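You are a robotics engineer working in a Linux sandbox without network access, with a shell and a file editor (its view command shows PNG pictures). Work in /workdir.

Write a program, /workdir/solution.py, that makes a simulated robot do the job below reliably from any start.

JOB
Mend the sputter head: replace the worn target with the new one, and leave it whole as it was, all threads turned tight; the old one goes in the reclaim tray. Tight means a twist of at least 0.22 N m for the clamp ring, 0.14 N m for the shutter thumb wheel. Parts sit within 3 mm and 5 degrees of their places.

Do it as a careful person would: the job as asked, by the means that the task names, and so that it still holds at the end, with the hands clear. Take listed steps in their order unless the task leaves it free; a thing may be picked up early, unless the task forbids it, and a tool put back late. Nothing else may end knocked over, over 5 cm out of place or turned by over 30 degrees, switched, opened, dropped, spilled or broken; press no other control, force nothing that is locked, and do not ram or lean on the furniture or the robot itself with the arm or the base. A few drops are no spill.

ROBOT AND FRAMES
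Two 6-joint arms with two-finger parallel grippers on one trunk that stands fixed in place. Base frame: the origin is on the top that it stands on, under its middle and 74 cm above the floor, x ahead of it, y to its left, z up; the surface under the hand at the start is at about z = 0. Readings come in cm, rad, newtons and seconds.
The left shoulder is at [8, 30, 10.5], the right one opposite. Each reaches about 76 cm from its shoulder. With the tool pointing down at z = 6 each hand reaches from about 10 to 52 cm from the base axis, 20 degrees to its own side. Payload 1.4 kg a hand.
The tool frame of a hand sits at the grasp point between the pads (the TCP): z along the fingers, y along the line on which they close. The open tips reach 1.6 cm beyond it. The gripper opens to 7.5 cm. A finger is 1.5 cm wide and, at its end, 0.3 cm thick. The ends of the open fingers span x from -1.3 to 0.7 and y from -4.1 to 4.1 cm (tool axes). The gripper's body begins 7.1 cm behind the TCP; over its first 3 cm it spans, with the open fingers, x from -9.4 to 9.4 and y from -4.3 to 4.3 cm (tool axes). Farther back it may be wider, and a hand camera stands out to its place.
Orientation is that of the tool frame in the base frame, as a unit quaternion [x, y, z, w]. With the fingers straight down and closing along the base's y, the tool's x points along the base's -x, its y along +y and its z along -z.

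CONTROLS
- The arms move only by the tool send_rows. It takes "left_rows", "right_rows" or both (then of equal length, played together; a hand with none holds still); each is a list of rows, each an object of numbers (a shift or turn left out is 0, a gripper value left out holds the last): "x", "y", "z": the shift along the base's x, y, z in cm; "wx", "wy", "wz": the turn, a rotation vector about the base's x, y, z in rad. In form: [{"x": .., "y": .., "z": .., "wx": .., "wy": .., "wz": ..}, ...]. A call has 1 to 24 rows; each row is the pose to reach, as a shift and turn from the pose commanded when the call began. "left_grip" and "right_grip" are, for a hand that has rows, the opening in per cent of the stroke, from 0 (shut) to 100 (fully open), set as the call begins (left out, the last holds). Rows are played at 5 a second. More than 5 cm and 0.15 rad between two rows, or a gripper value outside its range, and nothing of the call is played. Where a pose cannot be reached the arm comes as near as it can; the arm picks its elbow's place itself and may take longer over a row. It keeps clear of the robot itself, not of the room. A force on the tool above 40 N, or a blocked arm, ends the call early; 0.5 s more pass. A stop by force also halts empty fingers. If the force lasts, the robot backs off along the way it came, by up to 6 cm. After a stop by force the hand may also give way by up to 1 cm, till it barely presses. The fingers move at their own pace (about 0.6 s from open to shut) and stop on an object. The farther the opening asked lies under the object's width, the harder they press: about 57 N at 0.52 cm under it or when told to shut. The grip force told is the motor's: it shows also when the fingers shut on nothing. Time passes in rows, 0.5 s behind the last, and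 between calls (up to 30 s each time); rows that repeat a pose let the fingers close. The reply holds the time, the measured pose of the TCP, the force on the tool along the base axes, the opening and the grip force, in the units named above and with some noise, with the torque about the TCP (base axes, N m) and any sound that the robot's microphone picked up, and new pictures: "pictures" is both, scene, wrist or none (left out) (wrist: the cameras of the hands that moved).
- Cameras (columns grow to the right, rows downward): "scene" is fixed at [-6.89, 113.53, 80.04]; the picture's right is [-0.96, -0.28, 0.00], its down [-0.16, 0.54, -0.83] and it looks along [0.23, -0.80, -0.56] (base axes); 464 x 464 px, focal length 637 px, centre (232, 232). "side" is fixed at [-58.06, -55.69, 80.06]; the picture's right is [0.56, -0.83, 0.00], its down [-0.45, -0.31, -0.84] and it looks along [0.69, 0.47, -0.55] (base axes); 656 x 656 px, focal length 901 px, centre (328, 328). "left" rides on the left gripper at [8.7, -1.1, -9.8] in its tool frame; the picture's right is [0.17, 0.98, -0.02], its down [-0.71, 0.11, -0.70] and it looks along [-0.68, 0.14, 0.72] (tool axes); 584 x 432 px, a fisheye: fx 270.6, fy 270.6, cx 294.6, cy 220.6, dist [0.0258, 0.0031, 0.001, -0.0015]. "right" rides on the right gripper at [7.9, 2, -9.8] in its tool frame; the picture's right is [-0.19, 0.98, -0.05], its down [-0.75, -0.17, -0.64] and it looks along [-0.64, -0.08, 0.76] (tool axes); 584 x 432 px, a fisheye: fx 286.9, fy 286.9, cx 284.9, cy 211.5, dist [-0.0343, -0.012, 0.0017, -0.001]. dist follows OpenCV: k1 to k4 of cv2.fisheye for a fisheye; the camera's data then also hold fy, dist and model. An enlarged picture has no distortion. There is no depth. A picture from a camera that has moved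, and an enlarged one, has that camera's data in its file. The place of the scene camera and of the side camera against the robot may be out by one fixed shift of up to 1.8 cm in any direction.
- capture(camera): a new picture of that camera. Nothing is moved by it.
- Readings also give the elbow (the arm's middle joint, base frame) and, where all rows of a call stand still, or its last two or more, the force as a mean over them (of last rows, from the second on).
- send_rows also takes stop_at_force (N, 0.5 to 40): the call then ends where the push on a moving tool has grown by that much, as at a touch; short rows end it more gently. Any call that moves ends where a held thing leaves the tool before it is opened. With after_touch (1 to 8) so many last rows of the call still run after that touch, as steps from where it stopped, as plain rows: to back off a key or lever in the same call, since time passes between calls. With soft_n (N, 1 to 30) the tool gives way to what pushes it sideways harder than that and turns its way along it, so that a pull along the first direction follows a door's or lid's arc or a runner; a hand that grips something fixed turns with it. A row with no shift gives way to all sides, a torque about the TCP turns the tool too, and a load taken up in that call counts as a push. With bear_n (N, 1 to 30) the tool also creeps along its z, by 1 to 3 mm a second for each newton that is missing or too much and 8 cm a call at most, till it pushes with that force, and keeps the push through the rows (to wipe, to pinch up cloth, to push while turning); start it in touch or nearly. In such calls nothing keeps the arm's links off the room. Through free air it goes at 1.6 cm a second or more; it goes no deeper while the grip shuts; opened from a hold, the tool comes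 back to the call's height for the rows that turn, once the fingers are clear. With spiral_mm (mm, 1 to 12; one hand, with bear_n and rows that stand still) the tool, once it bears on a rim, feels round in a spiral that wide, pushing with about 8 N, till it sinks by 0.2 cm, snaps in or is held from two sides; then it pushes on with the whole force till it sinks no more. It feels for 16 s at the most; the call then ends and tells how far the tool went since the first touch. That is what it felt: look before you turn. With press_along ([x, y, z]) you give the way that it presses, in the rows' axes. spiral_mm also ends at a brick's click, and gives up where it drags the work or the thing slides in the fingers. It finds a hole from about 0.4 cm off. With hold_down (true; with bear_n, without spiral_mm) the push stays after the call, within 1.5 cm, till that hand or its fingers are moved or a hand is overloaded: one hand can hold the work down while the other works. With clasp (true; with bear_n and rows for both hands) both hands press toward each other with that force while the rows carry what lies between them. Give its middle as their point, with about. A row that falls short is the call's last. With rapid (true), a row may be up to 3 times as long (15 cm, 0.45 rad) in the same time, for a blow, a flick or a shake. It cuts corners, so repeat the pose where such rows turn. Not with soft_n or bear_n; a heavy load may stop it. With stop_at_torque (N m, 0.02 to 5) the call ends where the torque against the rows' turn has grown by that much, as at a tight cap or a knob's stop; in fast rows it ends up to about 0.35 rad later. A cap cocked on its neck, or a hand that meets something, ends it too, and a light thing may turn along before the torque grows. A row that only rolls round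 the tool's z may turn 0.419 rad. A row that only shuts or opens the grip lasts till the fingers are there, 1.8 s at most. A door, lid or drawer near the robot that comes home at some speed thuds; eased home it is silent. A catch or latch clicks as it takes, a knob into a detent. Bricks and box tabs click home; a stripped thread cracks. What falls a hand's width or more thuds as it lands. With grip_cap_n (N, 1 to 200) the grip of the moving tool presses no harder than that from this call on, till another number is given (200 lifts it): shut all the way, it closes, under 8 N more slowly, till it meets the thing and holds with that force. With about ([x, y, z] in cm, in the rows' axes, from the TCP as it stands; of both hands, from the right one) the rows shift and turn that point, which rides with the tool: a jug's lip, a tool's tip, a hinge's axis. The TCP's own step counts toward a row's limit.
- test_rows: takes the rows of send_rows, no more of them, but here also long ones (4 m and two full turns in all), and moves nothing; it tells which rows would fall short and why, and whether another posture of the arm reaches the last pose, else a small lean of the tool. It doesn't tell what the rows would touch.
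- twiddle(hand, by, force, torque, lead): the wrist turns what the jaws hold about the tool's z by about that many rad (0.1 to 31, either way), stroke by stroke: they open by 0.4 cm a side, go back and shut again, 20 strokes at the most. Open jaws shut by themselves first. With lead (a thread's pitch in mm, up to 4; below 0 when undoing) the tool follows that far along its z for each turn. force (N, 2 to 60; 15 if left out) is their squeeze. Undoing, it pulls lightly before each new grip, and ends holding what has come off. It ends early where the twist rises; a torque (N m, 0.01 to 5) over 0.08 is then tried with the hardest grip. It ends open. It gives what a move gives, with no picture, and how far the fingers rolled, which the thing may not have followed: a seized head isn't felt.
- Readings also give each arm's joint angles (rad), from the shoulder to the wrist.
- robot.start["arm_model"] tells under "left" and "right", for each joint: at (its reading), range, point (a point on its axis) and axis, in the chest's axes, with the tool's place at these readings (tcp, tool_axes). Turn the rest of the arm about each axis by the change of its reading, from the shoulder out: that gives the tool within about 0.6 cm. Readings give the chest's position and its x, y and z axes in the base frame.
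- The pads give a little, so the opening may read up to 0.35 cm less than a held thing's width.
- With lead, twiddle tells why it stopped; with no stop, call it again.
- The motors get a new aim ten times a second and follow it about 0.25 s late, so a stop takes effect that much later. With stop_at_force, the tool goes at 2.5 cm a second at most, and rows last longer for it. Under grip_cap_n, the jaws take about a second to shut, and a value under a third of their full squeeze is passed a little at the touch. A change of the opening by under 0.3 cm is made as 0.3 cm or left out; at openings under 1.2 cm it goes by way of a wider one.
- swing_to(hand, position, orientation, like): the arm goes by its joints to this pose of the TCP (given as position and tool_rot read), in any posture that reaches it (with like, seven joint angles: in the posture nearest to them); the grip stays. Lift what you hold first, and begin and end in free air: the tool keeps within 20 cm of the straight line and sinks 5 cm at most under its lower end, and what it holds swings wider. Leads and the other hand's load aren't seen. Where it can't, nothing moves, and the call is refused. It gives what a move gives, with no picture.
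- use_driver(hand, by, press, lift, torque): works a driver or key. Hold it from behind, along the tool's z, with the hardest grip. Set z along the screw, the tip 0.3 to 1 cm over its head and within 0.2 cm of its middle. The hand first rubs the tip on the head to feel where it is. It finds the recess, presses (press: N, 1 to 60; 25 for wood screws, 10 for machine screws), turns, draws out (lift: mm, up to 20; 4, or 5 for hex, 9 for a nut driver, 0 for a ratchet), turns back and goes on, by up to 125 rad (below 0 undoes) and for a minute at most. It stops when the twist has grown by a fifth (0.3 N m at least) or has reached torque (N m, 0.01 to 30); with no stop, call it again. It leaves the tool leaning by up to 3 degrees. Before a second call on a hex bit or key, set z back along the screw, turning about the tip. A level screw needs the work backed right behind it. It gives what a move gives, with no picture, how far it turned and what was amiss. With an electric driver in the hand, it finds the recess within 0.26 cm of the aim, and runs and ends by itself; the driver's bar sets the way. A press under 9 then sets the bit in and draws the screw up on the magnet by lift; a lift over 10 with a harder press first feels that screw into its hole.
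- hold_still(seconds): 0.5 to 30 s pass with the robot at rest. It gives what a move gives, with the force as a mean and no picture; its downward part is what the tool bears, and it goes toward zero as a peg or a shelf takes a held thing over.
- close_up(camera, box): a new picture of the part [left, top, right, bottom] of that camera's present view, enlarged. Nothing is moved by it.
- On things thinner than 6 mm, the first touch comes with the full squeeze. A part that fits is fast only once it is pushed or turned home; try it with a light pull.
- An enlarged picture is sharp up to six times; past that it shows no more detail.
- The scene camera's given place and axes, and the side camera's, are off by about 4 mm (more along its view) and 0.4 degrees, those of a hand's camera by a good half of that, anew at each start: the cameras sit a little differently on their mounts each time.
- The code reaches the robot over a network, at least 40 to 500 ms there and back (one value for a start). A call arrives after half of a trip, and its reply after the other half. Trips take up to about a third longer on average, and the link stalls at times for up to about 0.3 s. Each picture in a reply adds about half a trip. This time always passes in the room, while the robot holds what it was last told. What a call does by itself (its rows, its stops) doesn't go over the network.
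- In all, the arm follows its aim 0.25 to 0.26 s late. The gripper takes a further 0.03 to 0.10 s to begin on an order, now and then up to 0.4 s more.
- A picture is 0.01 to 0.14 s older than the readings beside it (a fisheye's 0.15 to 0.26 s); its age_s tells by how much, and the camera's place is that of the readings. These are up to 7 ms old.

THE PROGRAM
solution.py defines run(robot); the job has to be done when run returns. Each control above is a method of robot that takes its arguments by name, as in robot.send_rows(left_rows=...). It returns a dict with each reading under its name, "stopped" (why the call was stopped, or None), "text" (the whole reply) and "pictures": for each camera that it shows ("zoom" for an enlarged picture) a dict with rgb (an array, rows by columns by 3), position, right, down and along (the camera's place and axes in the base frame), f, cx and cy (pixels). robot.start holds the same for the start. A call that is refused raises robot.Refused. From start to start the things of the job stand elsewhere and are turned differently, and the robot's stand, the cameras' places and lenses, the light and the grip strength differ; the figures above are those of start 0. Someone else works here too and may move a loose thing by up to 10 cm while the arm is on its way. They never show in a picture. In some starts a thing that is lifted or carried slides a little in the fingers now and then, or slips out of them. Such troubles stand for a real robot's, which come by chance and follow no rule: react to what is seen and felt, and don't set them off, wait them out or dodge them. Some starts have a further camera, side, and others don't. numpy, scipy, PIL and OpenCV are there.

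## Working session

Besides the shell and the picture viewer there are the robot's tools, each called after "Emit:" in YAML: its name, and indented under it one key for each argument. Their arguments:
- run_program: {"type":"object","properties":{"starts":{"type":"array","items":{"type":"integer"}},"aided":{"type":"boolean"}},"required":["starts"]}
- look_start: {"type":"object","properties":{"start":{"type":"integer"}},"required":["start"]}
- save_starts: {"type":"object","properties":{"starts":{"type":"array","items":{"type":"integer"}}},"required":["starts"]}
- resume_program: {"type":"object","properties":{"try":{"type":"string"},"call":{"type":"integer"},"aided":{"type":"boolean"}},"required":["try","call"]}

Start 0 reads:
t: 0.0
left_position: [39.72, 29.68, 10.96]
left_tool_rot: [0.0, 1.0, -0.001, -0.012]
left_wrist_force: [0.3, -0.8, 0.1]
left_ft_torque: [-0.01, -0.03, -0.02]
left_finger_gap: 7.49
left_grasp_force: 0.0
left_joint angles: [0.009, 0.45, 0.0, 1.337, 1.379, 1.569, 0.007]
left_elbow: [19.51, 29.91, 34.29]
right_position: [39.68, -29.64, 11.77]
right_tool_rot: [-0.003, 1.0, 0.003, -0.02]
right_wrist_force: [-0.1, -0.9, 0.0]
right_ft_torque: [-0.02, -0.02, 0.0]
right_finger_gap: 7.49
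right_grasp_force: 0.0
right_joint angles: [0.007, 0.466, 0.0, 1.286, 1.429, 1.564, 0.0]
right_elbow: [19.8, -29.91, 34.1]
chest position: [0.03, 0.01, 10.51]
chest axes: [[1.0, 0.0, 0.0], [0.0, 1.0, 0.0], [0.0, 0.0, 1.0]]
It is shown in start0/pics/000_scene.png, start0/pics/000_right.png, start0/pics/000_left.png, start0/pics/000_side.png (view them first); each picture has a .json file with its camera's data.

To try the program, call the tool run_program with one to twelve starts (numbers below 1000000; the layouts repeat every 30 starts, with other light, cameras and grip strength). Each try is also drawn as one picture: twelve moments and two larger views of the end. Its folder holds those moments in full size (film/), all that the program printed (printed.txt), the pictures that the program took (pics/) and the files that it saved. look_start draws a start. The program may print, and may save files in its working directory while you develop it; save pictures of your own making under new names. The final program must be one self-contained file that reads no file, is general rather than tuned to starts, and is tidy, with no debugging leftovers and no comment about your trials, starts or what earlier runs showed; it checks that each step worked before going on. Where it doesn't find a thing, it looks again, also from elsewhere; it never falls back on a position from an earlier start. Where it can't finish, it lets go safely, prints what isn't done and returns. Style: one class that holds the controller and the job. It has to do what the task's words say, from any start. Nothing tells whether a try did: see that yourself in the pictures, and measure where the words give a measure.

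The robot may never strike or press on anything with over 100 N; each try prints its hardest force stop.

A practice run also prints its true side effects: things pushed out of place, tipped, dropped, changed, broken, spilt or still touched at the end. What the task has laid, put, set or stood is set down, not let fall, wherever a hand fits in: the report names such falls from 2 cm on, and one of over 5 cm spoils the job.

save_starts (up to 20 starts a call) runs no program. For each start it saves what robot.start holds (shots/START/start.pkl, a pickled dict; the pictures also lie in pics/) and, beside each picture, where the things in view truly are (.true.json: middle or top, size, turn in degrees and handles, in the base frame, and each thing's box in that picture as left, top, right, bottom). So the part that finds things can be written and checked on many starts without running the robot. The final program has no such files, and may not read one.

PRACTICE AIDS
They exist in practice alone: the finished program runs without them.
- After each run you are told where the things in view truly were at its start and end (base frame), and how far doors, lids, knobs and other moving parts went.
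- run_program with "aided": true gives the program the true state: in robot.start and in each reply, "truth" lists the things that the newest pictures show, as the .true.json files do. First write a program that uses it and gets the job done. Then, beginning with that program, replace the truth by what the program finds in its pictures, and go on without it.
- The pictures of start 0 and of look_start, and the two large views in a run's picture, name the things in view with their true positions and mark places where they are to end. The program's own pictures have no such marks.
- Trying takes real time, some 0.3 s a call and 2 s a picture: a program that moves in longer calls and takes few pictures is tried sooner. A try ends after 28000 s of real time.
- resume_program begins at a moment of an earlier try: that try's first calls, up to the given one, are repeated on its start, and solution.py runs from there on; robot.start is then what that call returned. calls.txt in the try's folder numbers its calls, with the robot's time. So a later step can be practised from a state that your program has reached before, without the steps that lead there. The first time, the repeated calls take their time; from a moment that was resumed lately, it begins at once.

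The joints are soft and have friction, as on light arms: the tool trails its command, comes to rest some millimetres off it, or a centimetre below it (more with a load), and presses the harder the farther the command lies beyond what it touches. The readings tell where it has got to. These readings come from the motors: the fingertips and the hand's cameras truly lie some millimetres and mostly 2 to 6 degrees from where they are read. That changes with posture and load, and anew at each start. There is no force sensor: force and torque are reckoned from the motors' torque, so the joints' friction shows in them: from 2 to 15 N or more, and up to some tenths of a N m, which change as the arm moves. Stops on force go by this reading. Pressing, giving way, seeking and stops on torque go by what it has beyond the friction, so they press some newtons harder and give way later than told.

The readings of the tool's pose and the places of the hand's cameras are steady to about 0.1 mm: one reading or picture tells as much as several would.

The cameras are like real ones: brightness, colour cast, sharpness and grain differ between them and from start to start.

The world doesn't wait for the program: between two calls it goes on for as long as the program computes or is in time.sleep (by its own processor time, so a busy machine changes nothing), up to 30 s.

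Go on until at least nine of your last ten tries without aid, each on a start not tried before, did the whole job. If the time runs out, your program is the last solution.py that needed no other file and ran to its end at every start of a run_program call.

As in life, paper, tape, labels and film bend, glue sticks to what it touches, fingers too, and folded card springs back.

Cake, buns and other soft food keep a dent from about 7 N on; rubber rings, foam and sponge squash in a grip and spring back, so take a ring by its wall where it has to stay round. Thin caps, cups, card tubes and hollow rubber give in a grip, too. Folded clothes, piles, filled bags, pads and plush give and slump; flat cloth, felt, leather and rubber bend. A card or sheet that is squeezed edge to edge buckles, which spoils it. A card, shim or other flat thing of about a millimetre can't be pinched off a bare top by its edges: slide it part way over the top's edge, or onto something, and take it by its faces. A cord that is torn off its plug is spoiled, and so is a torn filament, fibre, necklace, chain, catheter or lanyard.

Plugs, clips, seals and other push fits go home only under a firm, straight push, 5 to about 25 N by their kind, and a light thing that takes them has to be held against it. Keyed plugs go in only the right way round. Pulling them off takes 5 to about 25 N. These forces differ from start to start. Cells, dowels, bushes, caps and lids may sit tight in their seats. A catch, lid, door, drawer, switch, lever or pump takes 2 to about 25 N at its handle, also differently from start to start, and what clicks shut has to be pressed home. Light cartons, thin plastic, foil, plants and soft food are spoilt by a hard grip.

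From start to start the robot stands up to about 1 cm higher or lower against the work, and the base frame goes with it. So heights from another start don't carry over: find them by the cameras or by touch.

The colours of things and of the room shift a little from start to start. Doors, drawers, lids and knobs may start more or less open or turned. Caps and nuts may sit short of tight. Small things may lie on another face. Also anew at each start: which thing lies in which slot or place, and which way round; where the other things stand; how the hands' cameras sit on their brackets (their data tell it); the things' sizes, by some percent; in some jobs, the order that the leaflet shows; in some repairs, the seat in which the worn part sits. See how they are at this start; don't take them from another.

```bash
cd /workdir && ls -laR . | head -50 && cat start0/pics/*.json; nproc; free -g; python3 -c "import cv2, numpy, scipy; print(cv2.__version__, numpy.__version__, scipy.__version__)"
```

```text
.:
total 16
drwxr-xr-x  4 agent agent 4096 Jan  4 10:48 .
drwxr-xr-x 22 root  root  4096 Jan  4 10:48 ..
drwxr-xr-x  2 agent agent 4096 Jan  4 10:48 pics
drwxr-xr-x  3 agent agent 4096 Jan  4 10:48 start0

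./pics:
total 8
drwxr-xr-x 2 agent agent 4096 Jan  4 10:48 .
drwxr-xr-x 4 agent agent 4096 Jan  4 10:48 ..

./start0:
total 12
drwxr-xr-x 3 agent agent 4096 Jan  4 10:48 .
drwxr-xr-x 4 agent agent 4096 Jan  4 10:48 ..
drwxr-xr-x 2 agent agent 4096 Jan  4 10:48 pics

./start0/pics:
total 1700
drwxr-xr-x 2 agent agent   4096 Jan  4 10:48 .
drwxr-xr-x 3 agent agent   4096 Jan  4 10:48 ..
-rw-r--r-- 1 agent agent    270 Jan  1  1970 000_left.json
-rw-r--r-- 1 agent agent 332837 Jan  1  1970 000_left.png
-rw-r--r-- 1 agent agent    272 Jan  1  1970 000_right.json
-rw-r--r-- 1 agent agent 351643 Jan  1  1970 000_right.png
-rw-r--r-- 1 agent agent    197 Jan  1  1970 000_scene.json
-rw-r--r-- 1 agent agent 346842 Jan  1  1970 000_scene.png
-rw-r--r-- 1 agent agent    196 Jan  1  1970 000_side.json
-rw-r--r-- 1 agent agent 677984 Jan  1  1970 000_side.png
{"position": [31.16, 28.58, 21.11], "right": [-0.1718, 0.9848, 0.0255], "down": [0.7249, 0.1088, 0.6801], "along": [0.6669, 0.1353, -0.7327], "f": 270.6, "cx": 294.6, "cy": 220.6, "fy": 270.6, "dist": [0.0258, 0.0031, 0.001, -0.0015], "model": "fisheye", "age_s": 0.183}{"position": [32.16, -27.67, 21.9], "right": [0.1804, 0.9824, 0.0485], "down": [0.7715, -0.1718, 0.6126], "along": [0.6102, -0.0731, -0.7889], "f": 286.9, "cx": 284.9, "cy": 211.5, "fy": 286.9, "dist": [-0.0343, -0.012, 0.0017, -0.001], "model": "fisheye", "age_s": 0.237}{"position": [-6.89, 113.53, 80.04], "right": [-0.9605, -0.2783, 0.0], "down": [-0.1556, 0.5368, -0.8292], "along": [0.2308, -0.7964, -0.5589], "f": 637.4, "cx": 232.0, "cy": 232.0, "age_s": 0.032}{"position": [-58.06, -55.69, 80.06], "right": [0.5642, -0.8257, 0.0], "down": [-0.4505, -0.3078, -0.8381], "along": [0.692, 0.4728, -0.5456], "f": 901.2, "cx": 328.0, "cy": 328.0, "age_s": 0.052}2
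               total        used        free      shared  buff/cache   available
Mem:               3           0           3           0           0           3
Swap:              0           0           0
4.12.0 2.3.5 1.16.1
```

View /workdir/start0/pics/000_scene.png

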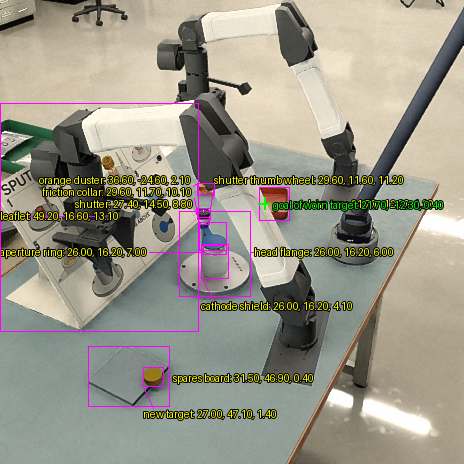

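View /workdir/start0/pics/000_right.png

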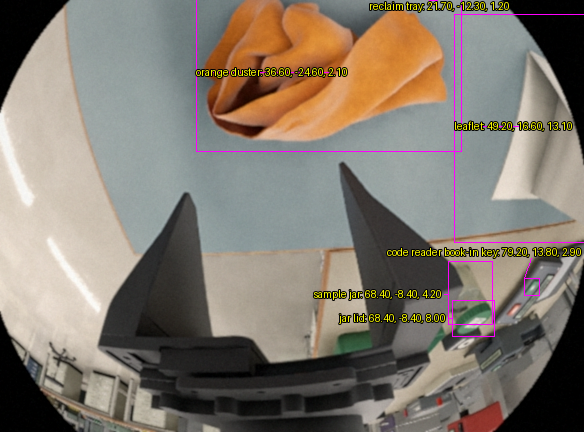

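View /workdir/start0/pics/000_left.png

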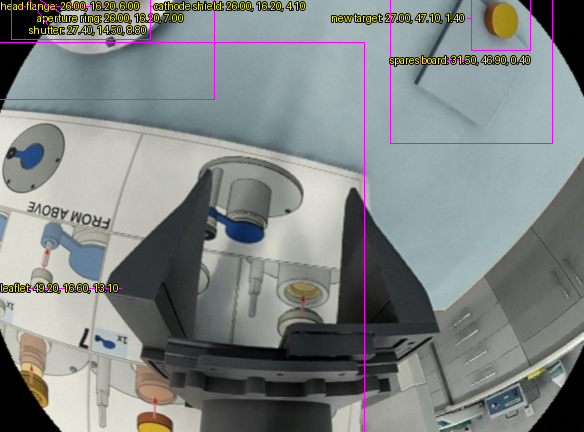

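View /workdir/start0/pics/000_side.png

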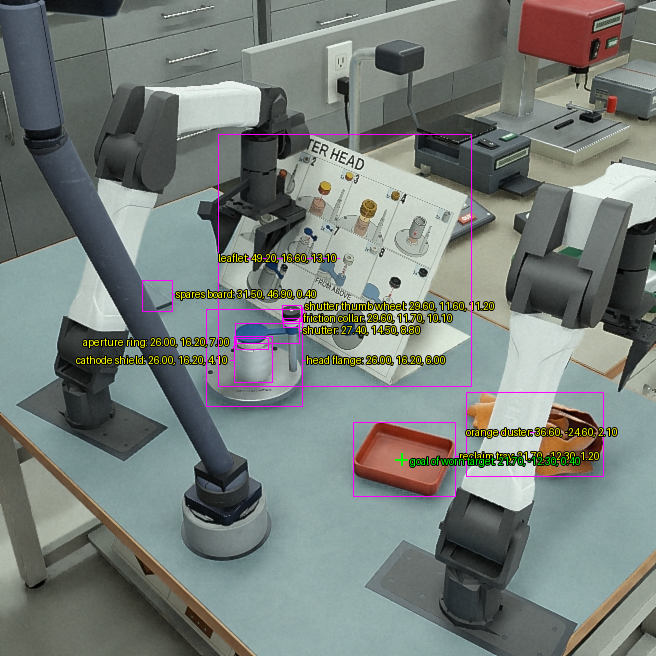

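Emit:
save_starts:
  starts: [0,1,2,3,4,5,6,7,8,9,10,11,12,13,14,15,16,17,18,19]

```text
shots/0: start.pkl, pics/000_scene.true.json, pics/000_right.true.json, pics/000_left.true.json, pics/000_side.true.json
shots/1: start.pkl, pics/000_scene.true.json, pics/000_right.true.json, pics/000_left.true.json, pics/000_side.true.json
shots/2: start.pkl, pics/000_scene.true.json, pics/000_right.true.json, pics/000_left.true.json, pics/000_side.true.json
shots/3: start.pkl, pics/000_scene.true.json, pics/000_right.true.json, pics/000_left.true.json, pics/000_side.true.json
shots/4: start.pkl, pics/000_scene.true.json, pics/000_right.true.json, pics/000_left.true.json, pics/000_side.true.json
shots/5: start.pkl, pics/000_scene.true.json, pics/000_right.true.json, pics/000_left.true.json, pics/000_side.true.json
shots/6: start.pkl, pics/000_scene.true.json, pics/000_right.true.json, pics/000_left.true.json, pics/000_side.true.json
shots/7: start.pkl, pics/000_scene.true.json, pics/000_right.true.json, pics/000_left.true.json, pics/000_side.true.json
shots/8: start.pkl, pics/000_scene.true.json, pics/000_right.true.json, pics/000_left.true.json, pics/000_side.true.json
shots/9: start.pkl, pics/000_scene.true.json, pics/000_right.true.json, pics/000_left.true.json, pics/000_side.true.json
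shots/10: start.pkl, pics/000_scene.true.json, pics/000_right.true.json, pics/000_left.true.json, pics/000_side.true.json
shots/11: start.pkl, pics/000_scene.true.json, pics/000_right.true.json, pics/000_left.true.json, pics/000_side.true.json
shots/12: start.pkl, pics/000_scene.true.json, pics/000_right.true.json, pics/000_left.true.json, pics/000_side.true.json
shots/13: start.pkl, pics/000_scene.true.json, pics/000_right.true.json, pics/000_left.true.json, pics/000_side.true.json
shots/14: start.pkl, pics/000_scene.true.json, pics/000_right.true.json, pics/000_left.true.json, pics/000_side.true.json
shots/15: start.pkl, pics/000_scene.true.json, pics/000_right.true.json, pics/000_left.true.json, pics/000_side.true.json
shots/16: start.pkl, pics/000_scene.true.json, pics/000_right.true.json, pics/000_left.true.json, pics/000_side.true.json
shots/17: start.pkl, pics/000_scene.true.json, pics/000_right.true.json, pics/000_left.true.json, pics/000_side.true.json
shots/18: start.pkl, pics/000_scene.true.json, pics/000_right.true.json, pics/000_left.true.json, pics/000_side.true.json
shots/19: start.pkl, pics/000_scene.true.json, pics/000_right.true.json, pics/000_left.true.json, pics/000_side.true.json
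```

Emit:
save_starts:
  starts: [20,21,22,23,24,25,26,27,28,29]

```text
shots/20: start.pkl, pics/000_scene.true.json, pics/000_right.true.json, pics/000_left.true.json, pics/000_side.true.json
shots/21: start.pkl, pics/000_scene.true.json, pics/000_right.true.json, pics/000_left.true.json, pics/000_side.true.json
shots/22: start.pkl, pics/000_scene.true.json, pics/000_right.true.json, pics/000_left.true.json, pics/000_side.true.json
shots/23: start.pkl, pics/000_scene.true.json, pics/000_right.true.json, pics/000_left.true.json, pics/000_side.true.json
shots/24: start.pkl, pics/000_scene.true.json, pics/000_right.true.json, pics/000_left.true.json, pics/000_side.true.json
shots/25: start.pkl, pics/000_scene.true.json, pics/000_right.true.json, pics/000_left.true.json, pics/000_side.true.json
shots/26: start.pkl, pics/000_scene.true.json, pics/000_right.true.json, pics/000_left.true.json, pics/000_side.true.json
shots/27: start.pkl, pics/000_scene.true.json, pics/000_right.true.json, pics/000_left.true.json, pics/000_side.true.json
shots/28: start.pkl, pics/000_scene.true.json, pics/000_right.true.json, pics/000_left.true.json, pics/000_side.true.json
shots/29: start.pkl, pics/000_scene.true.json, pics/000_right.true.json, pics/000_left.true.json, pics/000_side.true.json
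```

```bash
cd /workdir && ls shots/0 shots/0/pics; for f in shots/0/pics/*.true.json; do echo $f; cat $f; echo; done; python3 -c "
import pickle
d=pickle.load(open('shots/0/start.pkl','rb'))
for k,v in d.items():
    if k=='pictures':
        for c,p in v.items(): print(c,{a:(b.shape if a=='rgb' else b) for a,b in p.items()})
    else: print(k,':',v)
"
```

```text
shots/0:
pics
start.pkl

shots/0/pics:
000_left.json
000_left.png
000_left.true.json
000_right.json
000_right.png
000_right.true.json
000_scene.json
000_scene.png
000_scene.true.json
000_side.json
000_side.png
000_side.true.json
shots/0/pics/000_left.true.json
{"time_s": 0.0, "things": [{"name": "head flange", "centre": [26.0, 16.2, 6.0], "size": [14.4, 14.4, 12.0], "yaw": -52.0, "tilt": 0, "foot_top_z": [0.0, 12.0], "box": [-8, -91, 214, 99]}, {"name": "new target", "centre": [27.0, 47.1, 1.4], "size": [3.1, 3.1, 1.2], "yaw": -43.0, "tilt": 0, "foot_top_z": [0.8, 2.0], "box": [471, -11, 530, 50]}, {"name": "aperture ring", "centre": [26.0, 16.2, 7.0], "size": [4.5, 4.5, 1.4], "yaw": -52.0, "tilt": 0, "foot_top_z": [6.2, 7.7], "box": [37, -49, 81, -2]}, {"name": "shutter", "centre": [27.4, 14.5, 8.8], "size": [9.3, 4.9, 1.5], "yaw": -52.0, "tilt": 2, "foot_top_z": [7.9, 9.7], "box": [29, -41, 66, -1]}, {"name": "friction collar", "centre": [29.6, 11.7, 10.1], "size": [2.3, 2.2, 0.9], "yaw": -52.0, "tilt": 1, "foot_top_z": [9.6, 10.5]}, {"name": "cathode shield", "centre": [26.0, 16.2, 4.1], "size": [5.4, 5.4, 5.5], "yaw": -52.0, "tilt": 0, "foot_top_z": [1.3, 6.8], "box": [11, -76, 150, 39]}, {"name": "shutter thumb wheel", "centre": [29.6, 11.6, 11.2], "size": [2.6, 2.6, 1.3], "yaw": -52.0, "tilt": 0, "foot_top_z": [10.5, 11.8]}, {"name": "spu scrap", "top": [21.7, -12.3, 0.4], "size": [10.8, 9.0], "yaw": -79.0},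 {"name": "orange duster", "centre": [36.6, -24.6, 2.1], "corners": [[33.5, -32.5, 0.1], [37.7, -33.1, 2.5], [40.4, -14.7, 1.5], [32.8, -16.7, 1.2]], "top_z": 5.6, "own_corners": [[35.8, -22.5, 0.1], [34.6, -33.4, 0.3], [32.1, -17.9, 1.1], [40.2, -14.6, 0.1]], "lies_open": 0.18}, {"name": "leaflet", "centre": [49.2, 16.6, 13.1], "size": [41.6, 19.1, 26.3], "yaw": -103.0, "tilt": 0, "foot_top_z": [0.0, 26.3], "box": [-11, 42, 364, 537]}, {"name": "spares board", "centre": [31.5, 46.9, 0.4], "size": [9.6, 9.6, 0.8], "yaw": -105.0, "tilt": 0, "foot_top_z": [0.0, 0.8], "box": [390, -30, 552, 143]}, {"name": "reclaim tray", "centre": [21.7, -12.3, 1.2], "size": [11.4, 9.6, 2.4], "yaw": -79.0, "tilt": 0, "foot_top_z": [0.0, 2.4]}, {"name": "jar lid", "centre": [68.4, -8.4, 8.0], "size": [5.9, 5.7, 1.4], "yaw": 54.0, "tilt": 0, "foot_top_z": [7.3, 8.7]}, {"name": "sample jar", "centre": [68.4, -8.4, 4.2], "size": [5.6, 5.6, 8.4], "yaw": 54.0, "tilt": 0, "foot_top_z": [0.0, 8.4]}, {"name": "code reader book-in key", "centre": [79.2, 13.8, 2.9], "handles": [[79.2, 13.7, 3.2]], "moves": "slides", "axis": [0.06, 0.29, -0.96], "now": -0.0, "shut_open": [0.0, 0.3]}]}
shots/0/pics/000_right.true.json
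{"time_s": 0.0, "things": [{"name": "head flange", "centre": [26.0, 16.2, 6.0], "size": [14.4, 14.4, 12.0], "yaw": -52.0, "tilt": 0, "foot_top_z": [0.0, 12.0]}, {"name": "new target", "centre": [27.0, 47.1, 1.4], "size": [3.1, 3.1, 1.2], "yaw": -43.0, "tilt": 0, "foot_top_z": [0.8, 2.0]}, {"name": "aperture ring", "centre": [26.0, 16.2, 7.0], "size": [4.5, 4.5, 1.4], "yaw": -52.0, "tilt": 0, "foot_top_z": [6.2, 7.7]}, {"name": "shutter", "centre": [27.4, 14.5, 8.8], "size": [9.3, 4.9, 1.5], "yaw": -52.0, "tilt": 2, "foot_top_z": [7.9, 9.7]}, {"name": "friction collar", "centre": [29.6, 11.7, 10.1], "size": [2.3, 2.2, 0.9], "yaw": -52.0, "tilt": 1, "foot_top_z": [9.6, 10.5]}, {"name": "cathode shield", "centre": [26.0, 16.2, 4.1], "size": [5.4, 5.4, 5.5], "yaw": -52.0, "tilt": 0, "foot_top_z": [1.3, 6.8]}, {"name": "shutter thumb wheel", "centre": [29.6, 11.6, 11.2], "size": [2.6, 2.6, 1.3], "yaw": -52.0, "tilt": 0, "foot_top_z": [10.5, 11.8]}, {"name": "spu scrap", "top": [21.7, -12.3, 0.4], "size": [10.8, 9.0], "yaw": -79.0}, {"name": "orange duster", "centre": [36.6, -24.6, 2.1], "corners": [[33.5, -32.5, 0.1], [37.7, -33.1, 2.5], [40.4, -14.7, 1.5], [32.8, -16.7, 1.2]], "top_z": 5.6, "own_corners": [[35.8, -22.5, 0.1], [34.6, -33.4, 0.3], [32.1, -17.9, 1.1], [40.2, -14.6, 0.1]], "lies_open": 0.18, "box": [196, -3, 461, 151]}, {"name": "leaflet", "centre": [49.2, 16.6, 13.1], "size": [41.6, 19.1, 26.3], "yaw": -103.0, "tilt": 0, "foot_top_z": [0.0, 26.3], "box": [454, 14, 589, 242]}, {"name": "spares board", "centre": [31.5, 46.9, 0.4], "size": [9.6, 9.6, 0.8], "yaw": -105.0, "tilt": 0, "foot_top_z": [0.0, 0.8]}, {"name": "reclaim tray", "centre": [21.7, -12.3, 1.2], "size": [11.4, 9.6, 2.4], "yaw": -79.0, "tilt": 0, "foot_top_z": [0.0, 2.4], "box": [369, -85, 505, -4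]}, {"name": "jar lid", "centre": [68.4, -8.4, 8.0], "size": [5.9, 5.7, 1.4], "yaw": 54.0, "tilt": 0, "foot_top_z": [7.3, 8.7], "box": [452, 300, 494, 336]}, {"name": "sample jar", "centre": [68.4, -8.4, 4.2], "size": [5.6, 5.6, 8.4], "yaw": 54.0, "tilt": 0, "foot_top_z": [0.0, 8.4], "box": [448, 261, 492, 324]}, {"name": "code reader book-in key", "centre": [79.2, 13.8, 2.9], "handles": [[79.2, 13.7, 3.2]], "moves": "slides", "axis": [0.06, 0.29, -0.96], "now": -0.0, "shut_open": [0.0, 0.3], "box": [524, 278, 539, 295]}]}
shots/0/pics/000_scene.true.json
{"time_s": 0.0, "things": [{"name": "head flange", "centre": [26.0, 16.2, 6.0], "size": [14.4, 14.4, 12.0], "yaw": -52.0, "tilt": 0, "foot_top_z": [0.0, 12.0], "box": [179, 211, 250, 296]}, {"name": "new target", "centre": [27.0, 47.1, 1.4], "size": [3.1, 3.1, 1.2], "yaw": -43.0, "tilt": 0, "foot_top_z": [0.8, 2.0], "box": [143, 367, 163, 386]}, {"name": "aperture ring", "centre": [26.0, 16.2, 7.0], "size": [4.5, 4.5, 1.4], "yaw": -52.0, "tilt": 0, "foot_top_z": [6.2, 7.7], "box": [203, 245, 226, 254]}, {"name": "shutter", "centre": [27.4, 14.5, 8.8], "size": [9.3, 4.9, 1.5], "yaw": -52.0, "tilt": 2, "foot_top_z": [7.9, 9.7], "box": [199, 222, 226, 250]}, {"name": "friction collar", "centre": [29.6, 11.7, 10.1], "size": [2.3, 2.2, 0.9], "yaw": -52.0, "tilt": 1, "foot_top_z": [9.6, 10.5], "box": [198, 217, 209, 224]}, {"name": "cathode shield", "centre": [26.0, 16.2, 4.1], "size": [5.4, 5.4, 5.5], "yaw": -52.0, "tilt": 0, "foot_top_z": [1.3, 6.8], "box": [201, 244, 228, 278]}, {"name": "shutter thumb wheel", "centre": [29.6, 11.6, 11.2], "size": [2.6, 2.6, 1.3], "yaw": -52.0, "tilt": 0, "foot_top_z": [10.5, 11.8], "box": [197, 208, 210, 219]}, {"name": "spu scrap", "top": [21.7, -12.3, 0.4], "size": [10.8, 9.0], "yaw": -79.0},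 {"name": "orange duster", "centre": [36.6, -24.6, 2.1], "corners": [[33.5, -32.5, 0.1], [37.7, -33.1, 2.5], [40.4, -14.7, 1.5], [32.8, -16.7, 1.2]], "top_z": 5.6, "own_corners": [[35.8, -22.5, 0.1], [34.6, -33.4, 0.3], [32.1, -17.9, 1.1], [40.2, -14.6, 0.1]], "lies_open": 0.18, "box": [197, 183, 214, 195]}, {"name": "leaflet", "centre": [49.2, 16.6, 13.1], "size": [41.6, 19.1, 26.3], "yaw": -103.0, "tilt": 0, "foot_top_z": [0.0, 26.3], "box": [0, 103, 198, 331]}, {"name": "spares board", "centre": [31.5, 46.9, 0.4], "size": [9.6, 9.6, 0.8], "yaw": -105.0, "tilt": 0, "foot_top_z": [0.0, 0.8], "box": [88, 346, 169, 406]}, {"name": "reclaim tray", "centre": [21.7, -12.3, 1.2], "size": [11.4, 9.6, 2.4], "yaw": -79.0, "tilt": 0, "foot_top_z": [0.0, 2.4], "box": [259, 187, 289, 220]}, {"name": "jar lid", "centre": [68.4, -8.4, 8.0], "size": [5.9, 5.7, 1.4], "yaw": 54.0, "tilt": 0, "foot_top_z": [7.3, 8.7]}, {"name": "sample jar", "centre": [68.4, -8.4, 4.2], "size": [5.6, 5.6, 8.4], "yaw": 54.0, "tilt": 0, "foot_top_z": [0.0, 8.4]}, {"name": "code reader book-in key", "centre": [79.2, 13.8, 2.9], "handles": [[79.2, 13.7, 3.2]], "moves": "slides", "axis": [0.06, 0.29, -0.96], "now": -0.0, "shut_open": [0.0, 0.3]}]}
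shots/0/pics/000_side.true.json
{"time_s": 0.0, "things": [{"name": "head flange", "centre": [26.0, 16.2, 6.0], "size": [14.4, 14.4, 12.0], "yaw": -52.0, "tilt": 0, "foot_top_z": [0.0, 12.0], "box": [206, 309, 302, 406]}, {"name": "new target", "centre": [27.0, 47.1, 1.4], "size": [3.1, 3.1, 1.2], "yaw": -43.0, "tilt": 0, "foot_top_z": [0.8, 2.0]}, {"name": "aperture ring", "centre": [26.0, 16.2, 7.0], "size": [4.5, 4.5, 1.4], "yaw": -52.0, "tilt": 0, "foot_top_z": [6.2, 7.7], "box": [236, 338, 268, 349]}, {"name": "shutter", "centre": [27.4, 14.5, 8.8], "size": [9.3, 4.9, 1.5], "yaw": -52.0, "tilt": 2, "foot_top_z": [7.9, 9.7], "box": [235, 323, 299, 343]}, {"name": "friction collar", "centre": [29.6, 11.7, 10.1], "size": [2.3, 2.2, 0.9], "yaw": -52.0, "tilt": 1, "foot_top_z": [9.6, 10.5], "box": [283, 318, 299, 327]}, {"name": "cathode shield", "centre": [26.0, 16.2, 4.1], "size": [5.4, 5.4, 5.5], "yaw": -52.0, "tilt": 0, "foot_top_z": [1.3, 6.8], "box": [234, 336, 272, 382]}, {"name": "shutter thumb wheel", "centre": [29.6, 11.6, 11.2], "size": [2.6, 2.6, 1.3], "yaw": -52.0, "tilt": 0, "foot_top_z": [10.5, 11.8], "box": [282, 305, 301, 321]}, {"name": "spu scrap", "top": [21.7, -12.3, 0.4], "size": [10.8, 9.0], "yaw": -79.0}, {"name": "orange duster", "centre": [36.6, -24.6, 2.1], "corners": [[33.5, -32.5, 0.1], [37.7, -33.1, 2.5], [40.4, -14.7, 1.5], [32.8, -16.7, 1.2]], "top_z": 5.6, "own_corners": [[35.8, -22.5, 0.1], [34.6, -33.4, 0.3], [32.1, -17.9, 1.1], [40.2, -14.6, 0.1]], "lies_open": 0.18, "box": [466, 392, 603, 476]}, {"name": "leaflet", "centre": [49.2, 16.6, 13.1], "size": [41.6, 19.1, 26.3], "yaw": -103.0, "tilt": 0, "foot_top_z": [0.0, 26.3], "box": [218, 134, 471, 386]}, {"name": "spares board", "centre": [31.5, 46.9, 0.4], "size": [9.6, 9.6, 0.8], "yaw":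 -105.0, "tilt": 0, "foot_top_z": [0.0, 0.8], "box": [142, 280, 172, 311]}, {"name": "reclaim tray", "centre": [21.7, -12.3, 1.2], "size": [11.4, 9.6, 2.4], "yaw": -79.0, "tilt": 0, "foot_top_z": [0.0, 2.4], "box": [353, 422, 455, 496]}, {"name": "jar lid", "centre": [68.4, -8.4, 8.0], "size": [5.9, 5.7, 1.4], "yaw": 54.0, "tilt": 0, "foot_top_z": [7.3, 8.7]}, {"name": "sample jar", "centre": [68.4, -8.4, 4.2], "size": [5.6, 5.6, 8.4], "yaw": 54.0, "tilt": 0, "foot_top_z": [0.0, 8.4]}, {"name": "code reader book-in key", "centre": [79.2, 13.8, 2.9], "handles": [[79.2, 13.7, 3.2]], "moves": "slides", "axis": [0.06, 0.29, -0.96], "now": -0.0, "shut_open": [0.0, 0.3]}]}
stopped : None
text : t: 0.0
left_position: [39.72, 29.68, 10.96]
left_tool_rot: [0.0, 1.0, -0.001, -0.012]
left_wrist_force: [0.3, -0.8, 0.1]
left_ft_torque: [-0.01, -0.03, -0.02]
left_finger_gap: 7.49
left_grasp_force: 0.0
left_joint angles: [0.009, 0.45, 0.0, 1.337, 1.379, 1.569, 0.007]
left_elbow: [19.51, 29.91, 34.29]
right_position: [39.68, -29.64, 11.77]
right_tool_rot: [-0.003, 1.0, 0.003, -0.02]
right_wrist_force: [-0.1, -0.9, 0.0]
right_ft_torque: [-0.02, -0.02, 0.0]
right_finger_gap: 7.49
right_grasp_force: 0.0
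right_joint angles: [0.007, 0.466, 0.0, 1.286, 1.429, 1.564, 0.0]
right_elbow: [19.8, -29.91, 34.1]
chest position: [0.03, 0.01, 10.51]
chest axes: [[1.0, 0.0, 0.0], [0.0, 1.0, 0.0], [0.0, 0.0, 1.0]]
t : 0.0
left_position : [39.72, 29.68, 10.96]
left_tool_rot : [0.0, 1.0, -0.001, -0.012]
left_wrist_force : [0.3, -0.8, 0.1]
left_ft_torque : [-0.01, -0.03, -0.02]
left_finger_gap : 7.49
left_grasp_force : 0.0
left_joint angles : [0.009, 0.45, 0.0, 1.337, 1.379, 1.569, 0.007]
left_elbow : [19.51, 29.91, 34.29]
right_position : [39.68, -29.64, 11.77]
right_tool_rot : [-0.003, 1.0, 0.003, -0.02]
right_wrist_force : [-0.1, -0.9, 0.0]
right_ft_torque : [-0.02, -0.02, 0.0]
right_finger_gap : 7.49
right_grasp_force : 0.0
right_joint angles : [0.007, 0.466, 0.0, 1.286, 1.429, 1.564, 0.0]
right_elbow : [19.8, -29.91, 34.1]
chest position : [0.03, 0.01, 10.51]
chest axes : [[1.0, 0.0, 0.0], [0.0, 1.0, 0.0], [0.0, 0.0, 1.0]]
scene {'position': array([ -6.89, 113.53,  80.04]), 'right': array([-0.9605, -0.2783,  0.    ]), 'down': array([-0.1556,  0.5368, -0.8292]), 'along': array([ 0.2308, -0.7964, -0.5589]), 'f': 637.4, 'cx': 232.0, 'cy': 232.0, 'age_s': 0.032, 'rgb': (464, 464, 3)}
right {'position': array([ 32.16, -27.67,  21.9 ]), 'right': array([0.1804, 0.9824, 0.0485]), 'down': array([ 0.7715, -0.1718,  0.6126]), 'along': array([ 0.6102, -0.0731, -0.7889]), 'f': 286.9, 'cx': 284.9, 'cy': 211.5, 'fy': 286.9, 'dist': array([-0.0343, -0.012 ,  0.0017, -0.001 ]), 'model': 'fisheye', 'age_s': 0.237, 'rgb': (432, 584, 3)}
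left {'position': array([31.16, 28.58, 21.11]), 'right': array([-0.1718,  0.9848,  0.0255]), 'down': array([0.7249, 0.1088, 0.6801]), 'along': array([ 0.6669,  0.1353, -0.7327]), 'f': 270.6, 'cx': 294.6, 'cy': 220.6, 'fy': 270.6, 'dist': array([ 0.0258,  0.0031,  0.001 , -0.0015]), 'model': 'fisheye', 'age_s': 0.183, 'rgb': (432, 584, 3)}
side {'position': array([-58.06, -55.69,  80.06]), 'right': array([ 0.5642, -0.8257,  0.    ]), 'down': array([-0.4505, -0.3078, -0.8381]), 'along': array([ 0.692 ,  0.4728, -0.5456]), 'f': 901.2, 'cx': 328.0, 'cy': 328.0, 'age_s': 0.052, 'rgb': (656, 656, 3)}
arm_model : {'left': {'at': [0.00785, 0.44977, 0.00017, 1.33675, 1.37864, 1.5694, 0.00785], 'range': [[-2.58309, 3.01942], [-1.53589, 2.05949], [0.0, 0.0], [0.03491, 3.05433], [-1.53589, 1.53589], [0.03491, 3.10669], [-2.05949, 2.05949]], 'point': [[6.0, 30.0, -4.09], [8.0, 29.98, 0.0], [8.0, 29.98, 0.0], [19.48, 29.89, 23.78], [44.69, 29.69, 24.39], [48.47, 29.67, 16.9], [44.43, 29.69, 13.46]], 'axis': [[0.0, 0.0, -1.0], [0.0079, 1.0, 0.0], [0.0, 0.0, 0.0], [0.0079, 1.0, 0.0], [0.0079, 1.0, 0.0], [0.9997, -0.0079, -0.0237], [0.0238, 0.0012, 0.9997]], 'slides': [False, False, False, False, False, False, False], 'tcp': [39.72, 29.68, 0.47], 'tool_axes': [[-0.9997, 0.0001, 0.0238], [0.0001, 1.0, -0.0012], [-0.0238, -0.0012, -0.9997]]}, 'right': {'at': [0.00768, 0.46513, 0.0, 1.28596, 1.42977, 1.56451, 0.00052], 'range': [[-2.58309, 3.01942], [-1.53589, 2.05949], [0.0, 0.0], [0.03491, 3.05433], [-1.53589, 1.53589], [0.03491, 3.10669], [-2.05949, 2.05949]], 'point': [[6.0, -30.0, -4.09], [8.0, -29.98, 0.0], [8.0, -29.98, 0.0], [19.84, -29.89, 23.6], [45.02, -29.7, 25.11], [48.68, -29.67, 17.56], [44.59, -29.68, 14.18]], 'axis': [[0.0, 0.0, 1.0], [-0.0077, 1.0, 0.0], [0.0, 0.0, 0.0], [-0.0077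, 1.0, 0.0], [-0.0077, 1.0, 0.0], [-0.9992, -0.0077, 0.0394], [-0.0395, 0.006, -0.9992]], 'slides': [False, False, False, False, False, False, False], 'tcp': [39.68, -29.63, 1.27], 'tool_axes': [[-0.9992, -0.0071, 0.0394], [-0.0069, 1.0, 0.0063], [-0.0395, 0.006, -0.9992]]}}
```

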